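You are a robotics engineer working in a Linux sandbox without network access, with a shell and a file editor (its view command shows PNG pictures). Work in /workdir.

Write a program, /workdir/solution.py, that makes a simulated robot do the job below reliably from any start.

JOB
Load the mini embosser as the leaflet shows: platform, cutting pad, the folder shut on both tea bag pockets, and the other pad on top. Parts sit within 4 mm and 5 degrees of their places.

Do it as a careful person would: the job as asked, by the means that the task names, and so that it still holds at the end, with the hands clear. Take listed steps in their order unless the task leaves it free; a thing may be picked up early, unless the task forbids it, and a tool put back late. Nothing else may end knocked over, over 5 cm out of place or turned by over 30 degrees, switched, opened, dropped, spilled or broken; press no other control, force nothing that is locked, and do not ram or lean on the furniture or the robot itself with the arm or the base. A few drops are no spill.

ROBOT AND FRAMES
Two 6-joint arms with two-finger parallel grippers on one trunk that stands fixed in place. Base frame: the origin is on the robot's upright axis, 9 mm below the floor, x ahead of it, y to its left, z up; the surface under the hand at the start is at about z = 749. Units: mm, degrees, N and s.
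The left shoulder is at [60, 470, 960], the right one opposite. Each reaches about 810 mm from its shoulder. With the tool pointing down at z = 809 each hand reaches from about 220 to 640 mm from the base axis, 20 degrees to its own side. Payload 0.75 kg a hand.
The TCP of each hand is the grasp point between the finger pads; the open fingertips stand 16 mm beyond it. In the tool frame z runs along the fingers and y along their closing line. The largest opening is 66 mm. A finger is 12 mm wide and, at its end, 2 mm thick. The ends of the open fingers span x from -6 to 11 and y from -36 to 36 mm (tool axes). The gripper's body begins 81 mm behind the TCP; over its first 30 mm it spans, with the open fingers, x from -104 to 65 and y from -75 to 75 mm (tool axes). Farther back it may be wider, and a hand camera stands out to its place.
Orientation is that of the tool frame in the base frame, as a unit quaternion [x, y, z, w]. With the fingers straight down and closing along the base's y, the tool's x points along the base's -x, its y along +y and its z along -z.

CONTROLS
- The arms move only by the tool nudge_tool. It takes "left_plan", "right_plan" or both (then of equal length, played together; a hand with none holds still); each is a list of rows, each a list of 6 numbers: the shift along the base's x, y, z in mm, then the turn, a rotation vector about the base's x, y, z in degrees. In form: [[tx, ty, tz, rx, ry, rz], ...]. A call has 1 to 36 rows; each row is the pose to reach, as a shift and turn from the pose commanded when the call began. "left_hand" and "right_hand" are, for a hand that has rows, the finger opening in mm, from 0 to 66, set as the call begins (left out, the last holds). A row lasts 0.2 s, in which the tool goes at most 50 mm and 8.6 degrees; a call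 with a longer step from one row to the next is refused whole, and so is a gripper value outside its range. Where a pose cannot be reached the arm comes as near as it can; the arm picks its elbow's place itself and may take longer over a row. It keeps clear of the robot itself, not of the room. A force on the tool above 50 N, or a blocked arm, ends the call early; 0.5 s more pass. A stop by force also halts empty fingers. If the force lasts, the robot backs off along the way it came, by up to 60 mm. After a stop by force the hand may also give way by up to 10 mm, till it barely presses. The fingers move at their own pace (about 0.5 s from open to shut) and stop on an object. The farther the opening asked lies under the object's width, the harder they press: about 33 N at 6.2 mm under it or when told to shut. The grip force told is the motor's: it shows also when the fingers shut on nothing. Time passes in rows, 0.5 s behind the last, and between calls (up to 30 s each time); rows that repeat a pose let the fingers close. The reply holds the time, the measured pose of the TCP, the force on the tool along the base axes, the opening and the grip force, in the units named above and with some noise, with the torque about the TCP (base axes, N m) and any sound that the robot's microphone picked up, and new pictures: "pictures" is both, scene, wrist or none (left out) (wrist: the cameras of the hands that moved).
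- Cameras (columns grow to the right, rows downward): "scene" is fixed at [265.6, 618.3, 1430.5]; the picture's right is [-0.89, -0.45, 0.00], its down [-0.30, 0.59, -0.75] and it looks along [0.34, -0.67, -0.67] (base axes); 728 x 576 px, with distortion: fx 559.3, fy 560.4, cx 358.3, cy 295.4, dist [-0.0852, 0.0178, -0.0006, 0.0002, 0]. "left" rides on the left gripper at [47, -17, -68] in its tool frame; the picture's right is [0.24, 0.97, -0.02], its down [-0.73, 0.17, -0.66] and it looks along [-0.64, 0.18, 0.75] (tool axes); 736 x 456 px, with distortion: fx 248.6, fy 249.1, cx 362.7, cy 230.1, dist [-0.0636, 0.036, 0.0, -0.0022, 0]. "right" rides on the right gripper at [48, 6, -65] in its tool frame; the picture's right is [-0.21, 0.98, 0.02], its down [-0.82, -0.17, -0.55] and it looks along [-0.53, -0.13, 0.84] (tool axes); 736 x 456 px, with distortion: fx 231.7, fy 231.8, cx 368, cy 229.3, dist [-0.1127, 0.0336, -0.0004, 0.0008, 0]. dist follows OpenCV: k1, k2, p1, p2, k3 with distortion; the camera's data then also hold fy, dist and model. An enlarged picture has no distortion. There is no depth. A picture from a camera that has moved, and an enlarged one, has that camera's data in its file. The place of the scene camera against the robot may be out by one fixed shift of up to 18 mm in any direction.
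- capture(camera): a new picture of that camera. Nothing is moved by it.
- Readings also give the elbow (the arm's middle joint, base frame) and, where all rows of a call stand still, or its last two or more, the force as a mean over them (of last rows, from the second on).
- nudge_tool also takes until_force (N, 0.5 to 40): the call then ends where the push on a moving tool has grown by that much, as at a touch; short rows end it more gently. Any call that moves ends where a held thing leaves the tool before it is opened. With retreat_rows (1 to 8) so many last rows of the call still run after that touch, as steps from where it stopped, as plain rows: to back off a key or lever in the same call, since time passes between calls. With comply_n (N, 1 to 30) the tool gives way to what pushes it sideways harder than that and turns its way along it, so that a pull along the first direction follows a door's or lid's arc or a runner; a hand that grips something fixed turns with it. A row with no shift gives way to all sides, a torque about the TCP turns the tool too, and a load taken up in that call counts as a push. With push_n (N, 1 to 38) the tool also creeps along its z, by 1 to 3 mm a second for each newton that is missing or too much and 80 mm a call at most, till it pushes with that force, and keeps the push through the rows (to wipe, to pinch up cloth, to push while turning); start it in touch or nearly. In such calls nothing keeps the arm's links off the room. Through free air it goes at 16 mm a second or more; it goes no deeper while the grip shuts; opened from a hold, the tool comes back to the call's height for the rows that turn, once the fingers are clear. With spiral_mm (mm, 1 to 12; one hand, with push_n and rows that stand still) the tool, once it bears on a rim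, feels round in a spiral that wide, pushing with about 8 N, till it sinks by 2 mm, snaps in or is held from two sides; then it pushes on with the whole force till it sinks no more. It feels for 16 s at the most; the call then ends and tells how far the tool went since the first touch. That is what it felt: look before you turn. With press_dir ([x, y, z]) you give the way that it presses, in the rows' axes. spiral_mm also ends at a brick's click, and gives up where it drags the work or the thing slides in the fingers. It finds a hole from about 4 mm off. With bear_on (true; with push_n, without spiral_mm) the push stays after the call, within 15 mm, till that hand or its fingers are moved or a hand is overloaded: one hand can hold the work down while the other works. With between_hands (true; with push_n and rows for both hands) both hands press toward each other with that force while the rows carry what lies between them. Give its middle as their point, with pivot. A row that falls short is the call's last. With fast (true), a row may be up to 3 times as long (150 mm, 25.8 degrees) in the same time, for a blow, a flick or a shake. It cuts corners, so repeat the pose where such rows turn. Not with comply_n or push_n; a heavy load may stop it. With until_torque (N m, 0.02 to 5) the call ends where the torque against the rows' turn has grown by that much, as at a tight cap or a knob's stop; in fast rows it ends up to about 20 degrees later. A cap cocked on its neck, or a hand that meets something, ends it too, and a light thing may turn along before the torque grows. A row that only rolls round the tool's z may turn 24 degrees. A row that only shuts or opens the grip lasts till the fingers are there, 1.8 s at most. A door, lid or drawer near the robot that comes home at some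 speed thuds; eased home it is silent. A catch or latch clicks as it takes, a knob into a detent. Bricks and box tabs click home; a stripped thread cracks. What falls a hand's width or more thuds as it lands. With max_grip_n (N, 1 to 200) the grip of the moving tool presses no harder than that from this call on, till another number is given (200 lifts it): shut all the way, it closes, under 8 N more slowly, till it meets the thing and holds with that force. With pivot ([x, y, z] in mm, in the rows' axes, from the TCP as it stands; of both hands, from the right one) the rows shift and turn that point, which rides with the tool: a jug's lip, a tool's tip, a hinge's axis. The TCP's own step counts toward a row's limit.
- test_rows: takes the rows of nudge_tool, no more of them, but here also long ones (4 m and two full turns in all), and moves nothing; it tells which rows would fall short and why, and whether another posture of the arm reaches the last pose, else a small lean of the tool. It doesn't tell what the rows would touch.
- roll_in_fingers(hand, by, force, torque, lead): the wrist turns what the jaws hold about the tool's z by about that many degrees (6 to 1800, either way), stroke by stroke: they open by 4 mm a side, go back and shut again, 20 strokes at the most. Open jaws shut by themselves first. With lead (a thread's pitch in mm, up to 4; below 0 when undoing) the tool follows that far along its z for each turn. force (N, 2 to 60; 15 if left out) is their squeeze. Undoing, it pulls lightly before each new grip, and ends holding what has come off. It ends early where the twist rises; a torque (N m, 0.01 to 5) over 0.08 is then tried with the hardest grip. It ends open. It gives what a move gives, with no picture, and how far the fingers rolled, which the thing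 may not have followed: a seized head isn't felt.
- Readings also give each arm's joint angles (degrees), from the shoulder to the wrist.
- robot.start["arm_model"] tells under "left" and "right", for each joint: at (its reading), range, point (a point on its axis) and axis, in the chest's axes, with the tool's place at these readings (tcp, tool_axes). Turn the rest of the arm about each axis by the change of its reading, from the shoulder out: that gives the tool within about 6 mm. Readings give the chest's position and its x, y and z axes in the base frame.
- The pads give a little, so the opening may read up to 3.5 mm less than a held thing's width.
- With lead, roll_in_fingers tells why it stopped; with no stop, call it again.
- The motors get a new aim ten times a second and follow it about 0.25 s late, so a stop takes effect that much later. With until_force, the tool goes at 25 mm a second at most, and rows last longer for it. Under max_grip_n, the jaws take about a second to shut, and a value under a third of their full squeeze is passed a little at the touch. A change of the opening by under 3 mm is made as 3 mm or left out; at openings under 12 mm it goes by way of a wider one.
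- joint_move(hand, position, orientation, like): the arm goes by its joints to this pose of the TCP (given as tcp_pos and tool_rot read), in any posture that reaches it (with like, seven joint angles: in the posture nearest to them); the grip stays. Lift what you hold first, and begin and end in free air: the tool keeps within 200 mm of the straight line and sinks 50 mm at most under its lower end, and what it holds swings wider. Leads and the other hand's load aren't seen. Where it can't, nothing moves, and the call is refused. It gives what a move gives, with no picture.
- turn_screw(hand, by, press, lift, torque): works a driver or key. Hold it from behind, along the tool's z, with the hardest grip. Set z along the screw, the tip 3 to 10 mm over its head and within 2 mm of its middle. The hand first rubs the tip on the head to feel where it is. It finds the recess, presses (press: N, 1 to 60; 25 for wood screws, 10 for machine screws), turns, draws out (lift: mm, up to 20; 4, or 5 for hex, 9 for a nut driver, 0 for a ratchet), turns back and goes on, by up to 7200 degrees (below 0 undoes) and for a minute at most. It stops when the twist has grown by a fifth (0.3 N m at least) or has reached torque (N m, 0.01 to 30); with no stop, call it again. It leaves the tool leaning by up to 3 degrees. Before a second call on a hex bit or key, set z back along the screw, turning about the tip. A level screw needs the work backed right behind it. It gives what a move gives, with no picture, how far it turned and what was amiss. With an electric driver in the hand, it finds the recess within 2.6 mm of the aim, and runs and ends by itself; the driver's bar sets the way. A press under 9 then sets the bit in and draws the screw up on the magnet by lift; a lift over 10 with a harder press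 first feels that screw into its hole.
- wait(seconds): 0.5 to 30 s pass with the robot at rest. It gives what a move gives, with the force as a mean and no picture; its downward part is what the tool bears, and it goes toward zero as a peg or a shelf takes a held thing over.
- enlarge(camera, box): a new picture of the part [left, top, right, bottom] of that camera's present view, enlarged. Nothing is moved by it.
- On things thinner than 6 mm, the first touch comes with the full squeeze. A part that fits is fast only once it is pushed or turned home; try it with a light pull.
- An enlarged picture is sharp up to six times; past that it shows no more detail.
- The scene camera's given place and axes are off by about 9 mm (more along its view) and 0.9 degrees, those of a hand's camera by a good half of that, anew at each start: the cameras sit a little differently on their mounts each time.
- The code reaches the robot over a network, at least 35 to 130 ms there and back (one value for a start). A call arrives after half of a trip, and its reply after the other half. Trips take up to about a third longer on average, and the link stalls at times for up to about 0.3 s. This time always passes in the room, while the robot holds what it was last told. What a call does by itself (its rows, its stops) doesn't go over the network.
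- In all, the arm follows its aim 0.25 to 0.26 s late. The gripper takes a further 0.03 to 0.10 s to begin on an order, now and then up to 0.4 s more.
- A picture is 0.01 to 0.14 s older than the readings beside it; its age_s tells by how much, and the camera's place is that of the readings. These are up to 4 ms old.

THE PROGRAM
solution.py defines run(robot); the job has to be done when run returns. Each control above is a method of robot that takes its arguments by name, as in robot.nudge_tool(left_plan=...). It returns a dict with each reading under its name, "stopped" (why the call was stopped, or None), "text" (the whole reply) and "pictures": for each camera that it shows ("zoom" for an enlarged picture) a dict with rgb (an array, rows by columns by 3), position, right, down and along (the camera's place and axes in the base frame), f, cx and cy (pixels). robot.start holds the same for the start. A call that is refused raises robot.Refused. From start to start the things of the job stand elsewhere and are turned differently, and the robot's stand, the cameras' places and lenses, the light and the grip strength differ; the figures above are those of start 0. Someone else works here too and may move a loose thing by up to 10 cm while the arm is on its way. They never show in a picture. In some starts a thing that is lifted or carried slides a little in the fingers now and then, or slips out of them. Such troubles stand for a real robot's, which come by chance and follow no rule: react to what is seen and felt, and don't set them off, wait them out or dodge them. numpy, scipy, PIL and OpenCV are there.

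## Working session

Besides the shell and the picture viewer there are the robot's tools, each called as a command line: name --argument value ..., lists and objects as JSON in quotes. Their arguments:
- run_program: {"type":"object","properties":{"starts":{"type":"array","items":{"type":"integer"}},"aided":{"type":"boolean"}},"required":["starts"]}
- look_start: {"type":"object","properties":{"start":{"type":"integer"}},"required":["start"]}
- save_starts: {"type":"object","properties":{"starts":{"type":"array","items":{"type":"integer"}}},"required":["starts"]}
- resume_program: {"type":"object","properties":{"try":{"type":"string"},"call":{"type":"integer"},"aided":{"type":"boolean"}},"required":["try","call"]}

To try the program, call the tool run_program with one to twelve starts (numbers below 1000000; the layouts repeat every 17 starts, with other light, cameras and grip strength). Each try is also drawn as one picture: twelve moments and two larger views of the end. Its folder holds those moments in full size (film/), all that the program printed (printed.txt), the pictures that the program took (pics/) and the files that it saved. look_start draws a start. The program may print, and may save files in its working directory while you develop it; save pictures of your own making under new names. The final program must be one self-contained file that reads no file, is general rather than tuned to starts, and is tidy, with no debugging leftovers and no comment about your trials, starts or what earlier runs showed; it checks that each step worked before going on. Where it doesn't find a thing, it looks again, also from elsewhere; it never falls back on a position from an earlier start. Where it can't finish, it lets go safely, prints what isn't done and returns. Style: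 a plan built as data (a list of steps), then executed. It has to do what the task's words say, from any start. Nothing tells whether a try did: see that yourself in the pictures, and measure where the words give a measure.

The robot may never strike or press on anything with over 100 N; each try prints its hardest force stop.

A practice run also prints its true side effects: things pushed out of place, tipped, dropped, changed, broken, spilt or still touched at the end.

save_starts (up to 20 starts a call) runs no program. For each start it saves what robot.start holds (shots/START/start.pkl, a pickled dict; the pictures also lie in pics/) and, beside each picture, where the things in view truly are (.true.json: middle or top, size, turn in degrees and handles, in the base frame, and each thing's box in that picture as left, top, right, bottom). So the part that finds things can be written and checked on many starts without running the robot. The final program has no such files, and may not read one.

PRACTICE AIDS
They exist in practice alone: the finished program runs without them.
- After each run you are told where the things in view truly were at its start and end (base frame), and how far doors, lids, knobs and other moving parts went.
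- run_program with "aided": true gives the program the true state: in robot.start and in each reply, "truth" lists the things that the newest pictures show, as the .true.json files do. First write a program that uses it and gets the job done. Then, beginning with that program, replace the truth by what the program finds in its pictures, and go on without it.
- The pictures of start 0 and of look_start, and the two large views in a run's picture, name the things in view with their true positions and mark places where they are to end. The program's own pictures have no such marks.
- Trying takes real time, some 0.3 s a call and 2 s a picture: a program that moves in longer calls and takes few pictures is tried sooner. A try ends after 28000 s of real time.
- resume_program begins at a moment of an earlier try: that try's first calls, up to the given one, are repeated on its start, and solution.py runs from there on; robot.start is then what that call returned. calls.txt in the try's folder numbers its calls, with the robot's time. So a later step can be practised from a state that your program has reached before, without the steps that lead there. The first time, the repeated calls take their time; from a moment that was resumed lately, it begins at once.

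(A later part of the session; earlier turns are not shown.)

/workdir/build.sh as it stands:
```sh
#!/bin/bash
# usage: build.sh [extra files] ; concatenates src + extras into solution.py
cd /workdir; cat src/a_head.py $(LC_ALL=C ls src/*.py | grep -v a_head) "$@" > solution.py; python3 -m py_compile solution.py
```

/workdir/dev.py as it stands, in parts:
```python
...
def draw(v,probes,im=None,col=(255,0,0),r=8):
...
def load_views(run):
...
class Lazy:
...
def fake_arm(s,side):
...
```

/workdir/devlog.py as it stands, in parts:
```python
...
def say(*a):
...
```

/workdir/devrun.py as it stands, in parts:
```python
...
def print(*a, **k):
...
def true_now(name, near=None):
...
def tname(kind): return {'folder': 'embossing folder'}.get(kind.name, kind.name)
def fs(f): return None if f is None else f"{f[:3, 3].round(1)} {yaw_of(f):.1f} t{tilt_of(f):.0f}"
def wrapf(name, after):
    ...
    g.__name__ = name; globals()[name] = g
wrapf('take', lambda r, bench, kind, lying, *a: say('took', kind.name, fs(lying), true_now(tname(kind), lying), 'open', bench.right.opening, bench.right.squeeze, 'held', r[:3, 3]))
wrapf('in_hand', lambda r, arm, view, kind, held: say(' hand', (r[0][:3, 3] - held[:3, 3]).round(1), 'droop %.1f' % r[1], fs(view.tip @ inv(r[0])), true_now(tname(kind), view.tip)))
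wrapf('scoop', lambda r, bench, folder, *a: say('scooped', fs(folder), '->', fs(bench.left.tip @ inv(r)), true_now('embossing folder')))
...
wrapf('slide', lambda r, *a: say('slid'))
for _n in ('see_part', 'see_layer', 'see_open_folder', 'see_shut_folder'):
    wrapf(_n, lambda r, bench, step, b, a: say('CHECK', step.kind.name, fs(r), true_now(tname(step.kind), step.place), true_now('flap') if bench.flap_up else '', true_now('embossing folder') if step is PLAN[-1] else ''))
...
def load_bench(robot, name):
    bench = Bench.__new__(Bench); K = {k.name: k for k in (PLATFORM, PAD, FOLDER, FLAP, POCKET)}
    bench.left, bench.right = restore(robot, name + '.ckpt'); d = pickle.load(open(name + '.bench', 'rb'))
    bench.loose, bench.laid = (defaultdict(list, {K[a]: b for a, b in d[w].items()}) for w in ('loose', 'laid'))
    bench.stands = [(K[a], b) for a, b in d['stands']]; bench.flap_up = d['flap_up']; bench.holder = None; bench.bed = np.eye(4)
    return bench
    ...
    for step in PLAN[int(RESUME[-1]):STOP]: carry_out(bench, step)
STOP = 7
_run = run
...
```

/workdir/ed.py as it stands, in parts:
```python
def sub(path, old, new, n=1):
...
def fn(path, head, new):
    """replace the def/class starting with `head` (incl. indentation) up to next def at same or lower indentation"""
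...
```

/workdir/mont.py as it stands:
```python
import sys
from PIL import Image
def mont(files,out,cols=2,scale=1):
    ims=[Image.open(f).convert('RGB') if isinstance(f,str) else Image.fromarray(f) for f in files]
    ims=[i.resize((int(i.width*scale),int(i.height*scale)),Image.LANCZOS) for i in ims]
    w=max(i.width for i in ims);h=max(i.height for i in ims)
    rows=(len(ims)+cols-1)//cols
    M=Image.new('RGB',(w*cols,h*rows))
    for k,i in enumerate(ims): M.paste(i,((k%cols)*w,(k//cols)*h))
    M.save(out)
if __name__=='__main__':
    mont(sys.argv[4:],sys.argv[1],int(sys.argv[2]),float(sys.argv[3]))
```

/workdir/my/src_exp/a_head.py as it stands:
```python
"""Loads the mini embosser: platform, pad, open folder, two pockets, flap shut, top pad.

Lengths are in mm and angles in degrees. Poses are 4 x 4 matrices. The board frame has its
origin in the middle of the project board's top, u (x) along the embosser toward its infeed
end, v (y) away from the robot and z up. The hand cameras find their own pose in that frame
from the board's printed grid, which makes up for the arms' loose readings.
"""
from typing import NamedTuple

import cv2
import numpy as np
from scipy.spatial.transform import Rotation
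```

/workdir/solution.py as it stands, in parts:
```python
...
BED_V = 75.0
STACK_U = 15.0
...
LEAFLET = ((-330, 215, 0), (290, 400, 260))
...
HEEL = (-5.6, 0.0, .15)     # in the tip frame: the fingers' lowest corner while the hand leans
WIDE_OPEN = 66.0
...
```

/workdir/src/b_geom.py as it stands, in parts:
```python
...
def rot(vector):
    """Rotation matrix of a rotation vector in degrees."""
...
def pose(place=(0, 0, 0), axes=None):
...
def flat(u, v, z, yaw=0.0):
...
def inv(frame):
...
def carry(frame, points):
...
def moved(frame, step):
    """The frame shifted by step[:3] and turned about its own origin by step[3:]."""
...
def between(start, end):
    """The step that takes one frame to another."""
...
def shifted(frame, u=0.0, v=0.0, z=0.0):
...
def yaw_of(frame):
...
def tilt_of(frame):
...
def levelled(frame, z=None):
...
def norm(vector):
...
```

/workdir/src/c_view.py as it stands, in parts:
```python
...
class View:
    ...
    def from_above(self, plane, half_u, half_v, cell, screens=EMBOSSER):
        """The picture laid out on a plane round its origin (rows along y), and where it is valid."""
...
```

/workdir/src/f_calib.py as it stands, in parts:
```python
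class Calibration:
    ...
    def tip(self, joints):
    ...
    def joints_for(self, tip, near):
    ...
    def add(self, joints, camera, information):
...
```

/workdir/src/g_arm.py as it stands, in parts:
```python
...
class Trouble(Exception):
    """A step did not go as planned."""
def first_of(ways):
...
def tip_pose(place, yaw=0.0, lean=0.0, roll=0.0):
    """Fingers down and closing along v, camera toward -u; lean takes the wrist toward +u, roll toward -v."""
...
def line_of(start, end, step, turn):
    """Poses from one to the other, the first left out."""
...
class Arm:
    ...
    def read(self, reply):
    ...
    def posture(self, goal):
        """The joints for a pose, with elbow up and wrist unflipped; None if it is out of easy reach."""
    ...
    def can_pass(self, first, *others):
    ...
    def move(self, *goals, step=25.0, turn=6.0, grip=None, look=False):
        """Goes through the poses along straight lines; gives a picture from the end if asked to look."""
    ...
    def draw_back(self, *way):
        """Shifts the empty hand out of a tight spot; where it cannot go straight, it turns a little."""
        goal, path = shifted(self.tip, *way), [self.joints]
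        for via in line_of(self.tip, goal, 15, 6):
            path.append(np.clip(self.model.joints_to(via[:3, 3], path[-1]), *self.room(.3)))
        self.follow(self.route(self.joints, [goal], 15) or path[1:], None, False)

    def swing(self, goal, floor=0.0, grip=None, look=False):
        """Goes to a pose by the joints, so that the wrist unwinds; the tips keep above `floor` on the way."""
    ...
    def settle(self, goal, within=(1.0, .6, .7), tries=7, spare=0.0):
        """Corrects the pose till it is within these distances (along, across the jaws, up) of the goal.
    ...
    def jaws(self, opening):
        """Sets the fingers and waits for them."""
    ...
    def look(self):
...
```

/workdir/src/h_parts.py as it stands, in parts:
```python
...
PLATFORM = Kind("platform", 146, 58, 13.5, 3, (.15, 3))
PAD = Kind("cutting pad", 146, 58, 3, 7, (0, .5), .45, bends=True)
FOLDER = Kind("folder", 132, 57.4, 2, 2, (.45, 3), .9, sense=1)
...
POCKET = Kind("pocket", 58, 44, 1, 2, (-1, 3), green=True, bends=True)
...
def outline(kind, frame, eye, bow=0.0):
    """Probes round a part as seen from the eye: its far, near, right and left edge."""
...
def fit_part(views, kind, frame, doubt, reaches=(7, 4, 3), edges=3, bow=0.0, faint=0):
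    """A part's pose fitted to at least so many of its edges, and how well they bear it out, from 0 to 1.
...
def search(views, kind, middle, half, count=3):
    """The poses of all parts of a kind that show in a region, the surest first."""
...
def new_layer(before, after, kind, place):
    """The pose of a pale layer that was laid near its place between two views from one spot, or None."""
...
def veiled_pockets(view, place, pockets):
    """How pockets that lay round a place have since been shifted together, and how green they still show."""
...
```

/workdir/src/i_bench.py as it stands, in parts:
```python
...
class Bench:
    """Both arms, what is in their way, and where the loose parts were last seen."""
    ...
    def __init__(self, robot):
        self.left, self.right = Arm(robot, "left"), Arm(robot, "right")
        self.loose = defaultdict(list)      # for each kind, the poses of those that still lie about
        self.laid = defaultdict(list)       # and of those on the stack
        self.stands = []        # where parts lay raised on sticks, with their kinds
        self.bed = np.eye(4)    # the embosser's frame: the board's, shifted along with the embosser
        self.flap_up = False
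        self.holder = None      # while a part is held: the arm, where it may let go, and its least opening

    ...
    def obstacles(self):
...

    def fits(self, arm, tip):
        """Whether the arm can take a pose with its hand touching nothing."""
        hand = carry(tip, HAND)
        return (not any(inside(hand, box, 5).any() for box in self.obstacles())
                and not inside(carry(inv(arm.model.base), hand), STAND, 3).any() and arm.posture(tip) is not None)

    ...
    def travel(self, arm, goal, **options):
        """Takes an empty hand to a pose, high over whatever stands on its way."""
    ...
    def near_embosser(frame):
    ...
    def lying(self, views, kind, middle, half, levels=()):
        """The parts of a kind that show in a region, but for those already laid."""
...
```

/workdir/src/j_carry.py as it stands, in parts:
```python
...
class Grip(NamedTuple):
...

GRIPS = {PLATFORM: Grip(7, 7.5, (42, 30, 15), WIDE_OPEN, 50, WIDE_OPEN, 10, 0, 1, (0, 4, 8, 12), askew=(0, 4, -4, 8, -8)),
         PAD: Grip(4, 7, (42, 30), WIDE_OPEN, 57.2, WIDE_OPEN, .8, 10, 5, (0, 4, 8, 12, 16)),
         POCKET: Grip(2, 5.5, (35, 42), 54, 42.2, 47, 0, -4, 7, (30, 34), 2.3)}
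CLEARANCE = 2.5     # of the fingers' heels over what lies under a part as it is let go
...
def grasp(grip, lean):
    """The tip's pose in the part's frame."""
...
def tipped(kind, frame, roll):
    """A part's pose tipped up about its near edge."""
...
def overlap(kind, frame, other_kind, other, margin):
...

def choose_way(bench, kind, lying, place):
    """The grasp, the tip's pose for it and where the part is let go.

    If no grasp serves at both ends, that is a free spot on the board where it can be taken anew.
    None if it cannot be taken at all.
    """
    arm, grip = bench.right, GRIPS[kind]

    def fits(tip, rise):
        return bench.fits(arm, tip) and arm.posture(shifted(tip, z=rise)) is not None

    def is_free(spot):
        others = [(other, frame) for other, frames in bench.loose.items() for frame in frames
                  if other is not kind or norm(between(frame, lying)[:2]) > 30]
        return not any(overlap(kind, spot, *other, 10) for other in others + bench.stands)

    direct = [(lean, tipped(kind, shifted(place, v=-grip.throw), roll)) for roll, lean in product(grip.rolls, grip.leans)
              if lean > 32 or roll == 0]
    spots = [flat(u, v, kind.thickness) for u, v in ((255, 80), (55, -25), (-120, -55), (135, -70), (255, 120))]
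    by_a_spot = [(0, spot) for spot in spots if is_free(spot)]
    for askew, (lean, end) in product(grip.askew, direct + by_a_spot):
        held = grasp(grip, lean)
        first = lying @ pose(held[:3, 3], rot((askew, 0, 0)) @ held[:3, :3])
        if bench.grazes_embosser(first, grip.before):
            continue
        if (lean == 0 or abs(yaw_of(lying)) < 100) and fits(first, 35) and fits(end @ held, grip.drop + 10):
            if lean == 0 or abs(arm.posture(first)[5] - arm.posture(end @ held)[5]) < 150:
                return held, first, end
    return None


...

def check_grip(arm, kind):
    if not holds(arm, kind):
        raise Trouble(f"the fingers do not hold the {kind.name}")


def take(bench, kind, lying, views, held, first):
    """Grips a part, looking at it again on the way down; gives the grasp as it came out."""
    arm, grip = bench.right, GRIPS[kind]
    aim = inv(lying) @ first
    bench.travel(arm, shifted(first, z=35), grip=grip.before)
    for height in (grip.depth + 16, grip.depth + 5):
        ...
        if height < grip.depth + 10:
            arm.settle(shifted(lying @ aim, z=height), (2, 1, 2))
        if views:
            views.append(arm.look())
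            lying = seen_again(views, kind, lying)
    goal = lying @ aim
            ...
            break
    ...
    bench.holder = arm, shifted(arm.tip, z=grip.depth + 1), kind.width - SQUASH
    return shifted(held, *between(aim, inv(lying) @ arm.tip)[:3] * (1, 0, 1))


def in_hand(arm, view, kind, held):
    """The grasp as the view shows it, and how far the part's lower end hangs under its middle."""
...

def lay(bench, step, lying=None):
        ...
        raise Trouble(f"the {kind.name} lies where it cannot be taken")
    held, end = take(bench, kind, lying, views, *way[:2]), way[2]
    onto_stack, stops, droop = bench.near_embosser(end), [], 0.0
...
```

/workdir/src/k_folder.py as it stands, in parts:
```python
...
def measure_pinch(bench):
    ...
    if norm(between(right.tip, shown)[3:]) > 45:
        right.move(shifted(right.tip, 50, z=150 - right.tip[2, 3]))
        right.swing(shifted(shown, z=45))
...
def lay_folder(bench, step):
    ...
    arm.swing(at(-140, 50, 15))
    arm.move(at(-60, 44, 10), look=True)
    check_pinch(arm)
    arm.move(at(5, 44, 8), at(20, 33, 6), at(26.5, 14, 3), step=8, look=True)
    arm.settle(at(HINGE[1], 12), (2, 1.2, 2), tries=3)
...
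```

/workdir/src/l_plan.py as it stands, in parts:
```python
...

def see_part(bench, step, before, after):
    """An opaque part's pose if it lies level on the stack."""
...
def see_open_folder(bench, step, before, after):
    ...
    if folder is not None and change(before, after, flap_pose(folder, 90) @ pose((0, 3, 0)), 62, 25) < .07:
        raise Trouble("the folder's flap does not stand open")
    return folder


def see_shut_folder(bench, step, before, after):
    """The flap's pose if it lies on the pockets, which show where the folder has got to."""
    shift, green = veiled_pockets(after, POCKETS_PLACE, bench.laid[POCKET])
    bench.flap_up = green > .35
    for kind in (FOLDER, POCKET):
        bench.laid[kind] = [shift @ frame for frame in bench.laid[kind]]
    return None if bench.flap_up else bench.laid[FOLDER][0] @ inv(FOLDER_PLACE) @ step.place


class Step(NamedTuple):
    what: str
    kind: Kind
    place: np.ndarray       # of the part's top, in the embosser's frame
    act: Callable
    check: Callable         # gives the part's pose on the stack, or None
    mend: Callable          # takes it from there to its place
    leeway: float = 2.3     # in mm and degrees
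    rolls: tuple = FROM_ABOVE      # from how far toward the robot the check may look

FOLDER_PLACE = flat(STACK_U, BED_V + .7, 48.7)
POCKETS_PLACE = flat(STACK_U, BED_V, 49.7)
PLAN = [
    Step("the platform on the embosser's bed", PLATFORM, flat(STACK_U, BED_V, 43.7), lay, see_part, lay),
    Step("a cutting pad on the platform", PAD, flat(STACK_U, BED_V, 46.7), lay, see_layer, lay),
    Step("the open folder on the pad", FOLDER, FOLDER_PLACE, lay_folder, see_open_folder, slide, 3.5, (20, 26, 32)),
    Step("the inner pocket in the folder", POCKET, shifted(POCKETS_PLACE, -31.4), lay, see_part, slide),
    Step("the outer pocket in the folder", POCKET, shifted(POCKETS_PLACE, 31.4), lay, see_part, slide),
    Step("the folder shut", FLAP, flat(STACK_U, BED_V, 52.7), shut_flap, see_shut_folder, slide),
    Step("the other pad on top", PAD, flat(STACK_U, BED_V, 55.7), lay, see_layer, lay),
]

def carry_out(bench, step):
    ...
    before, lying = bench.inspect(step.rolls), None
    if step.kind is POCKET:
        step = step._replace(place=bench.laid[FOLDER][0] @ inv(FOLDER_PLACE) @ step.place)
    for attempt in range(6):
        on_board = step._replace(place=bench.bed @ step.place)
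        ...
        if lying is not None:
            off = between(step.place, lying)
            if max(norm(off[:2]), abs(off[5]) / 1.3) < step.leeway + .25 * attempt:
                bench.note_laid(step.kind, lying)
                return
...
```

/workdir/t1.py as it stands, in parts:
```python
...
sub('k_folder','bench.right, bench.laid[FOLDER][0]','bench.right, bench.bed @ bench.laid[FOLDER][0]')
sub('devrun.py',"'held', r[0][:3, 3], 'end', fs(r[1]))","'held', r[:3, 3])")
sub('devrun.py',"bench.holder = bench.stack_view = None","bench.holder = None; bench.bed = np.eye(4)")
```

```bash
cd /workdir && python3 t_stack.py '04[34]' | sed 's/-0/ 0/g'; python3 tc.py 044_start13 104 114 pad
```

```text
043_start1   pad   0 -1  0 |  0  0  0 |  0  0  0 |  0  0  0  folder   0 -2 -1 |  1  0  1 |  1 -1  1 |  1 -1  1
043_start10  pad   3 -9 -1 |    -     |    -     |    -      folder     -     |    -     |    -     |    -    
043_start11  pad   0 -1  0 |  0  0  0 | -1  2  1 | -1  2  1  folder   0 -1  0 |  0  1  1 |  0  1  1 |  0  1  1
043_start12  pad   1  1  0 |    -     |    -     |    -      folder     -     |    -     |    -     |    -    
043_start2   pad  -1  0  0 | -1  0 -1 | -1  0 -1 | -1  0 -1  folder   1 -1  0 |  1 -1  0 |  1 -2 -1 |  1 -2 -1
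043_start7   pad   2 -1  0 |  1  1  0 |  1  1  0 |  1  1  0  folder   0  0  0 |  0  0  0 |  0  0  0 |  0  0  0
043_start8   pad  -1  0  0 | -1  0  0 | -1  0  0 | -1  0  0  folder   0 -1  0 |  2 -1  0 |  3 -1  1 |  3 -1  1
043_start9   pad   1  0  0 |  1  1  0 |  1  1  0 |  1  1  0  folder  -1  0  0 | -1  0  0 | -1 -1  0 | -1 -1  0
044_start10  pad   1  0  0 |    -     |    -     |    -      folder     -     |    -     |    -     |    -    
044_start12  pad  -1 -1  0 | -1  3 -1 | -1  3 -1 | -1  3 -1  folder   0  0  0 |  0  0  0 |  0  0  0 |  0 -1  0
044_start13  pad  -1  1  0 | -2  6 -1 |    -     |    -      folder   0  1  0 |    -     |    -     |    -    
044_start14  pad  -1 -1  0 |  0  1  0 |  0  2  0 | -3  1  0  folder   1  1  0 |  1  1  0 | -2  0  0 | -2  0  0
044_start15  pad  -1  1 -1 | -1  1 -1 | -1  1 -1 | -1  1 -1  folder   0  0 -1 |  0  0 -1 |  0 -1 -1 |  0 -3 -2
044_start16  pad  -1 -1  1 | -1  1  1 |    -     |    -      folder   0  1  1 |    -     |    -     |    -    
044_start20  pad   1 -1  1 |  0 -4 -2 |  0 -4 -2 |  0 -3 -2  folder   1  1  1 |  0  2  0 |-16  0  0 |-16  0  0
044_start21  pad  -1 -1  0 |  0  0  0 |  0  0  0 |  0  0  0  folder  -1 -1  0 | -1 -1  0 | -1  0  1 | -1  0  1
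104 0.9 [14, 76, 45] 0 0 ; 105 0.9 [14, 76, 45] 0 0 ; 106 0.9 [14, 76, 45] 0 0 ; 107 0.9 [14, 76, 45] 0 0 ; 108 0.9 [14, 76, 45] 0 0 ; 109 0.9 [14, 81, 45] 0 0 ; 110 0.9 [14, 81, 45] 0 0 ; 111 0.9 [14, 81, 45] 0 0 ; 113 15.9 [14, 81, 45] -1 0 ; 114 15.9 [14, 81, 45] -1 0 ; 
```

```bash
cd /workdir && cat > t_hand.py <<'E'
from dev import *
import re
num=lambda s:np.array(s.split(),float)
for run in sorted(glob.glob(f'runs/{sys.argv[1]}_*')):
    kind=None;out=[]
    for l in open(run+'/dev.txt'):
        m=re.search(r'took (\w+)',l)
        if m: kind=m[1]
        m=re.match(r'\[(\d+)\]  hand \[(.*?)\] droop (\S+) \[(.*?)\] .*TRUE\[(.*?)\]',l)
        if m:
            s,e,t=num(m[2]),num(m[4]),num(m[5])
            if abs(e[0]-t[0])>3.5 or abs(s[0])>3: out.append(f"{m[1]}{kind[:3]} s{s[0]:.0f} e{e[0]-t[0]:.0f}")
    print(run[5:],'; '.join(out))
E
python3 t_hand.py '04[134]'
cat > t_h2.py <<'E'
from dev import *
V,d=load_views('044_start20');ims=[]
for c,h in ((50,(2.07,0,-3.16)),(72,(3.22,0,-3.79))):
    v=[l for l in V if l.call==c][0]();kind=PLATFORM
    held=grasp(GRIPS[kind],42);held[:3,3]=h;guess=v.tip@inv(held);im=None
    for (slide,pitch),col in zip(((0,0),(-6,0),(6,0),(0,-8),(0,8)),((255,0,0),(0,255,0),None,None,None)):
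        f,s=fit_part([v],kind,guess@pose((slide,0,0),rot((0,pitch,0))),(4,.5,1,1.5,4,1.5,3),(10,6,4,3),4,0)
        print(c,slide,pitch,between(guess,f).round(1),round(s,2))
        if col: im=draw(v,np.vstack(outline(kind,f,v.frame[:3,3])),im,col)
    ims.append(im)
mont(ims,'my/a.png',2,.9)
E
python3 t_h2.py
```

```text
041_start0 35pla s-4 e-5; 88pla s2 e-4; 106pla s2 e-4
041_start1 
041_start2 
041_start3 
041_start4 
041_start6 203poc s3 e0
043_start1 
043_start10 
043_start11 
043_start12 31pla s-4 e-4
043_start2 149poc s3 e0
043_start7 
043_start8 31pla s-4 e3
043_start9 116poc s-6 e7; 120poc s-2 e8; 138poc s-7 e6; 139poc s6 e1; 170poc s4 e-0
044_start10 
044_start12 54pla s-3 e-2; 229poc s4 e1
044_start13 
044_start14 174poc s-4 e3; 175poc s6 e-2
044_start15 142poc s3 e0
044_start16 
044_start20 50pla s8 e-6; 55pla s3 e-10; 72pla s9 e-9
044_start21 111poc s4 e-0
50 0 0 [-0.2  0.   0.   0.2  0.2 -0.1] 0.0
50 -6 0 [-7.7  0.   0.1  0.2  0.3 -0.1] 0.75
50 6 0 [ 3.3  0.   0.   0.2  0.2 -0.1] 0.0
50 0 -8 [-0.2  0.   0.   0.2  0.2 -0.1] 0.0
50 0 8 [-4.1  0.2 -1.  -0.1  3.9  0.5] 0.56
72 0 0 [ 0.3 -0.  -0.9 -0.2  0.1 -0.3] 0.0
72 -6 0 [-7.2 -0.1 -0.9  0.1  0.2 -0.4] 0.36
72 6 0 [ 0.4 -0.  -0.9 -0.2  0.1 -0.3] 0.0
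72 0 -8 [11.6 -0.1 -0.7  0.6 -0.  -0.3] 0.0
72 0 8 [-9.2  0.  -1.6 -0.   4.2  0.1] 0.53
```

View /workdir/my/a.png

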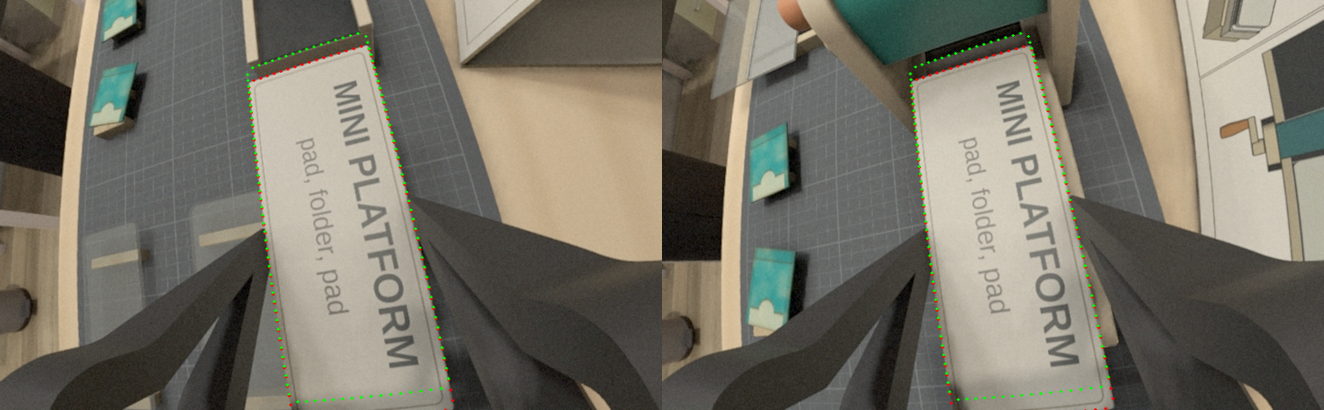

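```bash
cd /workdir && cat > t_h3.py <<'E'
from dev import *
import re,os
num=lambda s:np.array(s.split(),float)
if not os.path.exists('my/handviews.pkl'):
  out=[]
  for run in sorted(glob.glob('runs/04[134]_*')):
    V,d=load_views(run[5:]);kind=None
    for l in open(run+'/dev.txt'):
        m=re.search(r'took (\w+)',l)
        if m: kind={'platform':'PLATFORM','cutting':'PAD','pocket':'POCKET'}[m[1]]
        m=re.match(r'\[(\d+)\]  hand \[(.*?)\] droop (\S+) \[(.*?)\] (\S+) t(\d+) .*TRUE\[(.*?)\]',l)
        if m and kind!='PAD':
            v=[x for x in V if x.call==int(m[1])][0]
            lean=min((0,15,30,35,42),key=lambda a:abs((v.m['tip']@inv(tip_pose((0,0,0),0,a)))[2,0]))
            f=pose(num(m[4]),(v.m['tip']@inv(tip_pose((0,0,0),0,lean)))[:3,:3])
            if norm(num(m[7])-f[:3,3])>20: continue
            f=f@pose((carry(inv(f),num(m[7]))[0],0,0))
            out.append((run[5:],kind,v.m,f))
  pickle.dump(out,open('my/handviews.pkl','wb'))
H=pickle.load(open('my/handviews.pkl','rb'));print(len(H))
from multiprocessing import Pool
def one(a):
    run,k,m,f=a;v=Lazy(m)();kind=globals()[k];sag=GRIPS[kind].sag;res=[]
    for edges,off in ((4,0),(3,0),(3,5)):
        guess=f@pose((off*(-1)**m['call'],0,0))
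        fits=[fit_part([v],kind,guess@pose((s,0,0),rot((0,p,0))),(4,.5,1,1.5,4,1.5,3),(10,6,4,3),edges,sag) for s,p in ((0,0),(-6,0),(6,0),(0,-8),(0,8))]
        fr,sc=max(fits,key=lambda fit:fit[1]-.004*norm(between(guess,fit[0])))
        res+=[(inv(f)@fr)[0,3],sc]
    return res
R=np.array(Pool(2).map(one,H));K=np.array([h[1] for h in H])
for k in('PLATFORM','POCKET'):
    for i in range(3):
        e,s=R[K==k][:,2*i:2*i+2].T;print(k,i,len(e),'low',(s<.5).sum(),'bad',((abs(e)>3)&(s>=.5)).sum(),'mean %.2f sd %.2f'%(e[s>=.5].mean(),e[s>=.5].std()))
for h,r in zip(H,R):
    if abs(r[2])>3 or r[3]<.5: print(h[0],h[1],h[2]['call'],r.round(1))
E
time python3 t_h3.py
```

```text
Traceback (most recent call last):
  File "/workdir/t_h3.py", line 13, in <module>
    v=[x for x in V if x.call==int(m[1])][0]
      ~~~~~~~~~~~~~~~~~~~~~~~~~~~~~~~~~~~^^^
IndexError: list index out of range

real	0m0.697s
user	0m0.690s
sys	0m0.163s
```

```bash
cd /workdir && sed -i 's/v=\[x for x in V if x.call==int(m\[1\])\]\[0\]/v=([x for x in V if x.call==int(m[1])]+[None])[0]\n            if v is None: continue/' t_h3.py && time OMP_NUM_THREADS=1 python3 t_h3.py
```

```text
188
PLATFORM 0 106 low 23 bad 7 mean 0.24 sd 1.52
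PLATFORM 1 106 low 5 bad 8 mean -0.00 sd 1.31
PLATFORM 2 106 low 5 bad 9 mean -0.08 sd 2.20
POCKET 0 82 low 10 bad 5 mean 0.51 sd 1.78
POCKET 1 82 low 7 bad 8 mean 0.74 sd 2.04
POCKET 2 82 low 6 bad 11 mean 1.09 sd 2.63
041_start0 PLATFORM 35 [5.  0.7 3.8 0.9 0.2 0.7]
041_start0 PLATFORM 88 [-3.8  0.8 -3.8  0.8 -0.6  0.7]
041_start0 PLATFORM 106 [-3.8  0.7 -3.8  0.7 -1.1  0.6]
043_start1 PLATFORM 31 [ 2.8  0.  -4.9  0.4 -7.4  0.4]
043_start1 POCKET 108 [-5.2  0.2  5.3  0.6  5.5  0.5]
043_start1 POCKET 129 [-2.5  0.  -2.5  0.5 -2.4  0.5]
043_start11 PLATFORM 60 [3.4 0.8 3.4 0.8 3.3 0.9]
043_start2 POCKET 181 [9.4 0.6 9.4 0.6 2.2 0.6]
043_start8 POCKET 232 [-0.3  0.5  7.2  0.7  6.1  0.6]
043_start9 POCKET 116 [6.9 0.6 6.9 0.6 8.6 0.7]
043_start9 POCKET 138 [5.5 0.8 5.5 0.8 5.  0.8]
044_start13 PLATFORM 33 [  0.1   0.   -5.9   0.2 -15.1   0.5]
044_start13 PLATFORM 37 [ -0.    0.   -4.2   0.5 -17.2   0.5]
044_start13 PLATFORM 52 [-0.  0. -0.  0.  5.  0.]
044_start13 PLATFORM 53 [-0.  0. -0.  0. -5.  0.]
044_start13 PLATFORM 56 [-0.  0. -0.  0.  5.  0.]
044_start13 POCKET 131 [ 6.4  0.4  6.4  0.4 -6.   0.3]
044_start13 POCKET 150 [ 5.8  0.4  5.8  0.4 10.4  0.7]
044_start13 POCKET 169 [ 7.1  0.4  7.1  0.4 -4.9  0.3]
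044_start13 POCKET 189 [  4.7   0.5   4.7   0.5 -12.3   0.3]
044_start13 POCKET 211 [ 5.8  0.4  5.8  0.4 -5.7  0.4]
044_start13 POCKET 231 [ 5.9  0.4  5.9  0.4 -5.5  0.3]
044_start14 POCKET 174 [3.4 0.6 3.4 0.6 3.5 0.7]
044_start14 POCKET 175 [-2.5  0.5 -2.5  0.5 -2.   0.5]
044_start14 POCKET 178 [-2.1  0.4  5.2  0.7  5.4  0.7]
044_start16 PLATFORM 33 [ 1.7  0.4 -3.5  0.8 -3.1  0.8]
044_start16 PLATFORM 78 [2.9 0.6 4.6 0.7 3.9 0.7]
044_start16 PLATFORM 94 [-6.4  0.4  3.8  0.7  0.8  1. ]
real	0m19.024s
user	0m33.657s
sys	0m0.730s
```

```bash
cd /workdir && cat >> src/h_parts.py <<'E'

def pattern(view, frame, half_x, half_y):
    """The fine pattern on a patch, at two points to the millimetre."""
    colours, valid = view.from_above(frame, half_x, half_y, .5, ())
    colours = np.log(colours + 12)
    return (cv2.GaussianBlur(colours, (0, 0), 2) - cv2.GaussianBlur(colours, (0, 0), 8)) * valid[..., None]


def slid_by(kind, before, was, after, guess):
    """How far along its length a printed part lies from a guess, by its pattern in an earlier view; 0 if unclear."""
    half = kind.width / 2 - 7
    scores = cv2.matchTemplate(pattern(after, guess, 36, half + 3), pattern(before, was, 22, half), cv2.TM_CCORR_NORMED)
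    slid_by.dbg = scores.max()
    return scores.max(0).argmax() / 2 - 14 if scores.max() > .5 else 0.0
E
cat > t_h3.py <<'E'
from dev import *
import re,os
num=lambda s:np.array(s.split(),float)
R={'PLATFORM':[],'POCKET':[]}
for run in sorted(glob.glob('runs/04[01234]_*/views.pkl')):
    run=run[:-10]
    V,d=load_views(run[5:]+'/views.pkl' if 0 else run+'/views.pkl');kind=None
    for l in open(run+'/dev.txt'):
        m=re.match(r'\[(\d+)\] took (\w+).*?\[(.*?)\] (\S+) t(\d+) TRUE\[(.*?)\]',l)
        if m:
            kind={'platform':'PLATFORM','cutting':'PAD','pocket':'POCKET'}[m[2]]
            was=flat(*num(m[3]),float(m[4]));ref=[x for x in V if x.call<int(m[1])][-1];e0=carry(inv(was),num(m[6]))[0]
            if was[2,3]>25 or int(m[5])>5: kind='PAD'
        m=re.match(r'\[(\d+)\]  hand \[(.*?)\] droop (\S+) \[(.*?)\] (\S+) t(\d+) .*TRUE\[(.*?)\]',l)
        if m and kind and kind!='PAD':
            v=([x for x in V if x.call==int(m[1])]+[None])[0]
            if v is None: continue
            lean=min((0,15,30,35,42),key=lambda a:abs((v.m['tip']@inv(tip_pose((0,0,0),0,a)))[2,0]))
            f=pose(num(m[4]),(v.m['tip']@inv(tip_pose((0,0,0),0,lean)))[:3,:3])
            if norm(num(m[7])-f[:3,3])>20: continue
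            s=slid_by(globals()[kind],ref(),was,v(),f);e=s-carry(inv(f),num(m[7]))[0]
            R[kind].append((e,slid_by.dbg))
            if abs(e)>2.5 or slid_by.dbg<.55: print(run[5:],kind,m[1],'%.1f %.2f (%.1f)'%(e,slid_by.dbg,e0))
for k,r in R.items(): print(k,len(r),np.mean(r,0),np.std(r,0))
E
python3 t_h3.py
```

```text
041_start2 PLATFORM 76 3.2 0.84 (-1.3)
043_start2 PLATFORM 33 3.4 0.83 (-0.8)
044_start10 PLATFORM 31 2.9 0.82 (-0.6)
044_start14 POCKET 134 -2.8 0.87 (2.3)
044_start14 POCKET 174 -3.5 0.89 (-0.6)
044_start14 POCKET 175 -2.9 0.89 (-0.6)
044_start14 POCKET 178 -2.9 0.90 (-0.6)
PLATFORM 100 [0.09 0.89] [0.98 0.09]
POCKET 75 [-0.45  0.92] [0.95 0.02]
```

```bash
cd /workdir && python3 - <<'E'
from ed import *
fn('h_','def slid_by(','''def slid_by(kind, before, was, after, guess):
    """How far along its length a printed part lies from a guess, by its pattern in an earlier view; or None."""
    half = kind.width / 2 - 7
    scores = cv2.matchTemplate(pattern(after, guess, 36, half + 3), pattern(before, was, 22, half), cv2.TM_CCORR_NORMED)
    return scores.max(0).argmax() / 2 - 14 if scores.max() > .55 else None
''')
sub('j_','WIDE_OPEN, 10, 0, 1, (0','WIDE_OPEN, 10, 4, 1, (0');sub('j_','47, 0, -4, 7,','47, 0, 0, 7,')
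sub('j_','def choose_way(','''def way_to_stack(kind, lying, end):
    """A part's poses from the board: lifted, level beside the embosser, and over its end."""
    grip = GRIPS[kind]
    aside = (165, 0) if lying[0, 3] > 150 and lying[1, 3] > 20 else (25, -105)
    height = grip.drop + grip.sag + 8
    return shifted(lying, z=20 + grip.sag), shifted(levelled(end), *aside, height), shifted(end, 8, z=height)


def choose_way(''')
sub('j_','''            if lean == 0 or abs(arm.posture(first)[5] - arm.posture(end @ held)[5]) < 150:
''','''            if lean == 0 or arm.can_pass(first, *(stop @ held for stop in way_to_stack(kind, lying, end))):
''')
sub('j_','''    """Grips a part, looking at it again on the way down; gives the grasp as it came out."""''','''    """Grips a part, looking at it again on the way down; gives the grasp as it came out, the last view and the part in it."""''')
sub('j_','''        if views:
            views.append(arm.look())
''','''        view = arm.look()
        if views:
            views.append(view)
''')
sub('j_','''    return shifted(held, *between(aim, inv(lying) @ arm.tip)[:3] * (1, 0, 1))
''','''    return shifted(held, *between(aim, inv(lying) @ arm.tip)[:3] * (1, 0, 1)), (view, lying)
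''')
fn('j_','def in_hand(','''def in_hand(arm, view, kind, held, seen):
    """The grasp as the view shows it, after any slide in the fingers."""
    check_grip(arm, kind)
    slid = slid_by(kind, *seen, view, view.tip @ inv(held)) if kind.opacity == 1 else 0.0
    if slid is None and kind is POCKET:
        raise Trouble("the pocket is not in the hand")
    return shifted(held, -(slid or 0.0))
''')
s=open('src/j_carry.py').read()
i=s.index('    held, end = take(');j=s.index('    check_grip(arm, kind)\n    arm.move(goal, step=5)')
s=s[:i]+'''    (held, seen), end = take(bench, kind, lying, views, *way[:2]), way[2]
    onto_stack = bench.near_embosser(end)
    lifted, beside, over = way_to_stack(kind, arm.tip @ inv(held), end)
    if not views:
        arm.move(shifted(arm.tip, z=6 + grip.sag), step=6)
    elif onto_stack:
        for stop in (lifted, beside):
            held = in_hand(arm, arm.move(stop @ held, step=15, look=True), kind, held, seen)
        arm.move(over @ held, step=12)
    else:
        height = bench.highest(lying, end, kind.length / 2 + 20) + kind.thickness + grip.sag + 8
        held = in_hand(arm, arm.move(shifted(arm.tip, z=height - lying[2, 3]), step=15, look=True), kind, held, seen)
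        arm.swing(shifted(end @ held, z=height - end[2, 3]))
    goal = shifted(end @ held, z=max(grip.drop, CLEARANCE - carry(held, HEEL)[2] - kind.thickness))
    arm.move(shifted(goal, z=7), step=10)
    arm.settle(shifted(goal, z=7), (2, .8, 2), tries=4)
    slid = between(held, in_hand(arm, arm.look(), kind, held, seen))
    goal = moved(goal, slid * (norm(slid) > 1))
'''+s[j+len('    check_grip(arm, kind)\n'):]
s+='''

def square_up(bench, step):
    """Lines the layers up between the jaws: the near finger comes in from the side, then the far one comes down."""
    arm, platform = bench.right, bench.bed @ bench.laid[PLATFORM][0]

    def at(lean, roll, side, v, z):
        heel = np.add(HEEL, (0, side * WIDE_OPEN / 2, 0))
        return platform @ tip_pose((0, v, z), 0, lean, roll) @ inv(pose(heel))

    edge = PLATFORM.width / 2 + .7
    ways = ((at(lean, 16, -1, -edge - 9, 25), at(lean, 16, -1, -edge - 9, -1.5), at(lean, 16, -1, -edge, -1.5),
             at(lean, roll, 1, WIDE_OPEN - edge, roll / 5 - 1.7), at(lean, roll, 1, WIDE_OPEN / 2, roll / 5 - 1.7))
            for roll, lean in product((0, 4, 8), (42, 50, 57)))
    above, beside, touching, astride, centred = first_of(way for way in ways if arm.can_pass(*way))
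    bench.travel(arm, above, grip=WIDE_OPEN)
    arm.move(beside, step=8)
    arm.settle(beside, (3, 1, 1), tries=4)
    arm.move(touching, astride, centred, step=3, turn=2.5, look=True)
    arm.settle(centred, (3, .7, 1), tries=3)
    arm.jaws(PLATFORM.width + .2)
    arm.look()
    arm.jaws(WIDE_OPEN)
    arm.draw_back(8, 0, 30)
'''
open('src/j_carry.py','w').write(s)
sub('i_','''    def fits(self, arm, tip):''','''    def highest(self, start, end, radius):
        """The top of the highest thing on the board within that radius of a straight way."""
        way = np.linspace(start[:2, 3], end[:2, 3], 20)
        return max(high[2] for low, high in self.obstacles()
                   if (low, high) != LEAFLET and norm(way - way.clip(low[:2], high[:2])).min() < radius)

    def fits(self, arm, tip):''')
sub('i_',"        self.flap_up = False\n","        self.looks = []         # at the stack, one before each step\n        self.flap_up = False\n")
sub('k_','right.move(shifted(right.tip, 50, z=150 - right.tip[2, 3]))','right.draw_back(50, 0, 150 - right.tip[2, 3])')
sub('g_','"""Shifts the empty hand out','"""Shifts the hand out')
sub('k_','at(-60, 44, 10)','at(-60, 47, 10)');sub('k_','at(5, 44, 8), at(20, 33, 6)','at(5, 47, 8), at(20, 34, 6)')
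sub('l_','''        raise Trouble("the folder's flap does not stand open")
    return folder
''','''        raise Trouble("the folder's flap does not stand open")
    return None if folder is None else shifted(folder, v=-FLAP_FOOT)
''')
fn('l_','def see_shut_folder(','''def see_shut_folder(bench, step, before, after):
    """The flap's pose if it lies on the pockets, which show where the folder has got to."""
    shift, green = veiled_pockets(after, POCKETS_PLACE, bench.laid[POCKET])
    bench.flap_up = green > .35
    for kind in (FOLDER, POCKET):
        bench.laid[kind] = [shift @ frame for frame in bench.laid[kind]]
    middle = np.mean([frame[:2, 3] for frame in bench.laid[FOLDER] + bench.laid[POCKET]], 0)
    return None if bench.flap_up else flat(*middle, step.place[2, 3], yaw_of(bench.laid[FOLDER][0]))


def see_stack(bench, step, before, after):
    """The upper pad's pose, against the look from before it was laid."""
    return new_layer(bench.looks[-2], after, step.kind, step.place)
''')
sub('l_',"    leeway: float = 2.3     # in mm and degrees\n","    leeway: tuple = (2.3, 2.3, 3.4)     # along and across in mm, and in degrees\n")
sub('l_',"see_open_folder, slide, 3.5,","see_open_folder, slide, (2.8, 3.5, 3.4),")
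sub('l_',"see_shut_folder, slide),","see_shut_folder, slide, (2.8, 5, 3.4)),")
sub('l_',"flat(STACK_U, BED_V, 55.7), lay, see_layer, lay),\n","""TOP_PLACE, lay, see_layer, lay, (2.8, 5, 3.4)),
    Step("the stack squared up", PAD, TOP_PLACE, square_up, see_stack, lay, (3.2, 3.2, 4)),
""")
sub('l_',"POCKETS_PLACE = flat(STACK_U, BED_V, 49.7)\n","POCKETS_PLACE = flat(STACK_U, BED_V, 49.7)\nTOP_PLACE = flat(STACK_U, BED_V, 55.7)\n")
sub('l_',"def see_part(","FLAP_FOOT = 1.4     # by how much the upright flap draws the base's outline toward itself\n\n\ndef see_part(")
sub('l_','''    if step.kind is POCKET:
        step = step._replace(place=bench.laid[FOLDER][0] @ inv(FOLDER_PLACE) @ step.place)
''','''    bench.looks.append(before)
    if step.kind is POCKET:
        halfway = moved(FOLDER_PLACE, between(FOLDER_PLACE, bench.laid[FOLDER][0]) / 2)
        step = step._replace(place=halfway @ inv(FOLDER_PLACE) @ step.place)
''')
sub('l_','''            off = between(step.place, lying)
            if max(norm(off[:2]), abs(off[5]) / 1.3) < step.leeway + .25 * attempt:
''','''            off = between(step.place, lying)[[0, 1, 5]] / step.leeway
            if max(norm(off[:2]), abs(off[2])) < 1 + .08 * attempt:
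''')
sub('devrun.py',"'held', r[:3, 3]))","'held', r[0][:3, 3]))")
fn_old=[l for l in open('devrun.py') if l.startswith("wrapf('in_hand'")][0]
sub('devrun.py',fn_old,"wrapf('in_hand', lambda r, arm, view, kind, held, seen: say(' hand', (r[:3, 3] - held[:3, 3]).round(1), 'droop 0', fs(view.tip @ inv(r)), true_now(tname(kind), view.tip)))\n")
sub('devrun.py',"'see_shut_folder'):","'see_shut_folder', 'see_stack'):")
sub('devrun.py',"STOP = 7","STOP = 8");sub('devrun.py',"bench.bed = np.eye(4)","bench.bed = np.eye(4); bench.looks = []")
E
cat > t_reach.py <<'E'
from dev import *
for s in range(17):
    R=fake_arm(s,'right');b=Bench.__new__(Bench);b.right=R;b.laid=defaultdict(list);b.loose=defaultdict(list);b.stands=[];b.flap_up=False
    out=[]
    for k,l,p in ((PAD,flat(220,3,12),flat(15,75,46.7)),(PAD,flat(220,-100,12),TOP_PLACE),(POCKET,flat(-75,-110,11,5),flat(-16.4,75,49.7)),(POCKET,flat(40,-110,11,-3),flat(-16.4,75,49.7)),(POCKET,flat(-75,-110,11,25),flat(46.4,75,49.7)),(POCKET,flat(40,-110,11,-25),flat(46.4,75,49.7))):
        w=choose_way(b,k,l,p);out.append(None if w is None else (round(180-tilt_of(w[0])),round(tilt_of(w[2]))))
    platform=flat(15,75,43.7)
    def at(lean, roll, side, v, z):
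        return platform @ tip_pose((0, v, z), 0, lean, roll) @ inv(pose(np.add(HEEL, (0, side * WIDE_OPEN / 2, 0))))
    edge=29.7
    sq=[(lean,roll) for roll, lean in product((0, 4, 8), (42, 50, 57)) if R.can_pass(at(lean, 16, -1, -edge - 9, 25), at(lean, 16, -1, -edge - 9, -1.5), at(lean, 16, -1, -edge, -1.5),at(lean, roll, 1, WIDE_OPEN - edge, roll / 5 - 1.7), at(lean, roll, 1, WIDE_OPEN / 2, roll / 5 - 1.7))]
    print(s,*out,'sq',*sq[:2])
E
python3 t_reach.py | tr -d ' ' 
```

```text
0(42,0)(42,0)(35,30)(35,30)(35,30)(35,30)sq(42,0)(50,0)
1(42,0)(42,0)(42,30)(42,30)(35,30)(42,30)sq(42,0)(50,0)
2(42,0)(42,0)(35,30)(35,30)(35,30)(35,30)sq(42,0)(50,0)
3(42,0)(42,0)(35,30)(35,30)(35,30)(35,30)sq(42,0)(50,0)
4(42,0)(42,0)(35,30)(35,30)(35,30)(35,30)sq(42,0)(50,0)
5(42,0)(42,0)(42,30)(0,0)(35,30)Nonesq(42,0)(50,0)
6(42,0)(42,0)(35,30)(35,30)(35,30)(42,30)sq(42,0)(50,0)
7(42,0)(42,0)(35,30)(35,30)(35,30)(42,30)sq(42,0)(50,0)
8(42,0)(42,0)(35,30)(35,30)(35,30)(35,30)sq(42,0)(50,0)
9(42,0)(42,0)(42,30)(42,30)(35,30)(42,30)sq(42,0)(50,0)
10(42,8)(42,8)(35,30)(35,30)(35,30)(35,30)sq
11(42,0)(42,0)(35,30)(35,30)(35,30)(42,30)sq(42,0)(50,0)
12(42,0)(42,0)(35,30)(35,30)(35,30)(35,30)sq(42,0)(50,0)
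13(42,0)(42,0)(35,30)(35,30)(35,30)(0,0)sq(42,0)(50,0)
14(42,0)(42,0)(42,30)(42,30)(35,30)(42,30)sq(42,0)(50,0)
15(42,0)(42,0)(35,30)(35,30)(35,30)(42,30)sq(42,0)(50,0)
16(42,0)(42,0)(42,30)(42,30)(35,30)(42,30)sq(42,0)(50,0)
```

```bash
cd /workdir && python3 - <<'E'
from ed import *
sub('j_','''for roll, lean in product(grip.rolls, grip.leans)
              if lean > 32 or roll == 0]''','''for roll, lean in product(grip.rolls, grip.leans)]''')
sub('j_','5.5, (35, 42), 54','5.5, (35, 42, 27, 20), 54')
E
sed -i 's/for s in range(17)/for s in (5,13)/' t_reach.py; python3 t_reach.py | tr -d ' '; ls shots | tr '\n' ' '
cat > t_r2.py <<'E'
from dev import *
R=fake_arm(10,'right')
for along in (0,20):
  platform=flat(15+along,75,43.7)
  def at(lean, roll, side, v, z):
    return platform @ tip_pose((0, v, z), 0, lean, roll) @ inv(pose(np.add(HEEL, (0, side * WIDE_OPEN / 2, 0))))
  for roll in (4,8,12):
    print(along,roll,[R.model.joints_for(at(lean,roll,1,36,0),R.posture(at(lean,25,1,10,30)))[0][1:3].round() for lean in (30,42,50,57)])
E
python3 t_r2.py
```

```text
5(42,0)(42,0)(42,30)(20,30)(35,30)Nonesq(42,0)(50,0)
13(42,0)(42,0)(35,30)(35,30)(35,30)(27,30)sq(42,0)(50,0)
0 1 10 101 11 12 13 14 15 16 17 18 19 2 2002 3 30003 4 400004 5 555555 6 7 8 9 987654 0 4 [array([81.,  4.]), array([74., 22.]), array([74., 26.]), array([74., 30.])]
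0 8 [array([81.,  3.]), array([70., 30.]), array([70., 35.]), array([71., 37.])]
0 12 [array([70., 26.]), array([66., 39.]), array([67., 42.]), array([69., 42.])]
20 4 [array([78.,  9.]), array([71., 28.]), array([70., 34.]), array([71., 37.])]
20 8 [array([71., 23.]), array([66., 38.]), array([67., 42.]), array([68., 43.])]
20 12 [array([65., 37.]), array([63., 45.]), array([64., 47.]), array([66., 47.])]
```

```bash
cd /workdir && cat > t_r2.py <<'E'
from dev import *
R=fake_arm(5,'right');b=Bench.__new__(Bench);b.right=R;b.laid=defaultdict(list);b.loose=defaultdict(list);b.stands=[];b.flap_up=False
l=flat(40,-110,11,-25)
for u in (-16.4,46.4):
 for roll in (30,40):
  for lean in (20,27,35,42):
    end=tipped(POCKET,flat(u,73,49.7),roll);held=grasp(GRIPS[POCKET],lean);j=R.posture(l@held);o=[]
    if j is None: print(lean,'no first');continue
    for g in way_to_stack(POCKET,l,end)+(shifted(end,z=7),):
        lo=99
        for via in line_of(R.model.tip(j),g@held,10,3): j,m=R.model.joints_for(via,j);lo=min(lo,j[4])
        o.append(f'{j[3]:.0f},{j[4]:.0f}({lo:.0f})')
    print(u,roll,lean,b.fits(R,l@held),b.fits(R,end@held),*o)
E
python3 t_r2.py
```

```text
20 no first
27 no first
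35 no first
-16.4 30 42 False True 172,26(26) 80,31(22) 125,19(19) 128,19(19)
20 no first
27 no first
35 no first
-16.4 40 42 False True 172,26(26) 79,31(22) 157,24(19) 159,24(24)
20 no first
27 no first
35 no first
46.4 30 42 False True 172,26(26) 80,35(24) 122,25(25) 125,25(25)
20 no first
27 no first
35 no first
46.4 40 42 False True 172,26(26) 80,35(24) 147,30(25) 149,30(30)
```

```bash
cd /workdir && python3 - <<'E'
from ed import *
sub('j_','(30, 34), 2.3)}','(30, 34), 2.3, (0, 6, -6))}')
sub('j_','5.5, (35, 42, 27, 20), 54','5.5, (35, 42, 27, 20, 10), 54')
s=open('src/j_carry.py').read()
i=s.index('    def is_free(spot):');j=s.index('        held = grasp(grip, lean)')
s=s[:i]+'''    def is_free(spot):
        others = [(other, frame) for other, frames in bench.loose.items() for frame in frames
                  if other is not kind or norm(between(frame, lying)[:2]) > 30]
        return not any(overlap(kind, spot, other, frame, 10) for other, frame in others + bench.stands if frame is not spot)

    direct = [(lean, tipped(kind, shifted(place, v=-grip.throw), roll)) for roll, lean in product(grip.rolls, grip.leans)]
    spots = [frame for other, frame in bench.stands if other is kind]
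    spots += [flat(u, v, kind.thickness) for u, v in ((255, 80), (55, -25), (-120, -55), (135, -70), (255, 120))]
    by_a_spot = [(lean, spot) for spot in spots if is_free(spot) for lean in (0, -12)]
    for askew, (lean, end) in [*product(grip.askew, direct), *product(grip.askew, by_a_spot)]:
'''+s[j:]
s=s.replace('(lean == 0 or abs(yaw_of(lying)) < 100)','(lean <= 0 or abs(yaw_of(lying)) < 100)').replace('if lean == 0 or arm.can_pass','if lean <= 0 or arm.can_pass')
open('src/j_carry.py','w').write(s)
fn('j_','def square_up(','''def square_up(bench, step):
    """Lines the layers up between the jaws: the near finger comes in from the side, then the far one comes down."""
    arm, platform, edge = bench.right, bench.bed @ bench.laid[PLATFORM][0], PLATFORM.width / 2 + .7

    def way(along, least_roll, lean):
        depth = least_roll / 5 - 1.7
        heels = ((16, -1, -edge - 9, 25), (16, -1, -edge - 9, -1.5), (16, -1, -edge, -1.5),
                 (least_roll, 1, WIDE_OPEN - edge, depth), (least_roll, 1, WIDE_OPEN / 2, depth))
        return [platform @ tip_pose((along, v, z), 0, lean, roll) @ inv(shifted(pose(HEEL), v=side * WIDE_OPEN / 2))
                for roll, side, v, z in heels]

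    ways = (way(*choice) for choice in product((0, 15, 30), (0, 4, 8), (42, 50)))
    above, beside, touching, astride, centred = first_of(way for way in ways if arm.can_pass(*way))
    bench.travel(arm, above, grip=WIDE_OPEN)
    arm.move(beside, step=8)
    arm.settle(beside, (3, 1, 1), tries=4)
    arm.move(touching, astride, centred, step=3, turn=2.5, look=True)
    arm.settle(centred, (3, .7, 1), tries=3)
    arm.jaws(PLATFORM.width + .2)
    arm.look()
    arm.jaws(WIDE_OPEN)
    arm.draw_back(8, 0, 30)
''')
E
cat > t_r2.py <<'E'
from dev import *
from collections import Counter
from multiprocessing import Pool
def one(s):
    rng=np.random.default_rng(s)
    R=fake_arm(s,'right');b=Bench.__new__(Bench);b.right=R;b.laid=defaultdict(list);b.loose=defaultdict(list);b.flap_up=False
    b.stands=[(POCKET,flat(-75,-110,11,5)),(POCKET,flat(40,-110,11,-3)),(PAD,flat(220,3,13)),(PAD,flat(220,-100,13))];C=Counter()
    for i in range(32):
        k,l=b.stands[i%4];l=l@flat(*rng.uniform(-28,28,2),0,rng.uniform(-30,30))
        w=choose_way(b,k,l,flat(rng.choice([-16.4,46.4]),75,49.7) if k is POCKET else TOP_PLACE)
        C[k.name[-3:]+('None' if w is None else '%.0f'%(180-tilt_of(w[0]))+('' if b.near_embosser(w[2]) else 'hop'))]+=1
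    return s,{k:v for k,v in C.items() if k not in('pad42','ket35','ket42')}
print(Pool(2).map(one,range(17)))
E
time OMP_NUM_THREADS=1 python3 t_r2.py
```

```text
[(0, {}), (1, {'ket10': 2, 'ketNone': 1}), (2, {}), (3, {'ket27': 1}), (4, {}), (5, {'ket20': 2, 'pad0hop': 3, 'ket0hop': 1, 'ket10': 1, 'pad30': 1}), (6, {}), (7, {'ket20': 1, 'ket27': 1}), (8, {}), (9, {'pad0hop': 1, 'ket0hop': 2}), (10, {}), (11, {}), (12, {}), (13, {}), (14, {'ket27': 2, 'ket20': 2}), (15, {'ket27': 1}), (16, {'ket10': 3})]
real	0m8.069s
user	0m15.390s
sys	0m0.195s
```

```bash
cd /workdir; ./build.sh devlog.py devrun.py && python3 -c "import ast;ast.parse(open('solution.py').read())" && df -h /workdir | tail -1
```

```text
/dev/vda        252G  5.7G   76G   7% /
```

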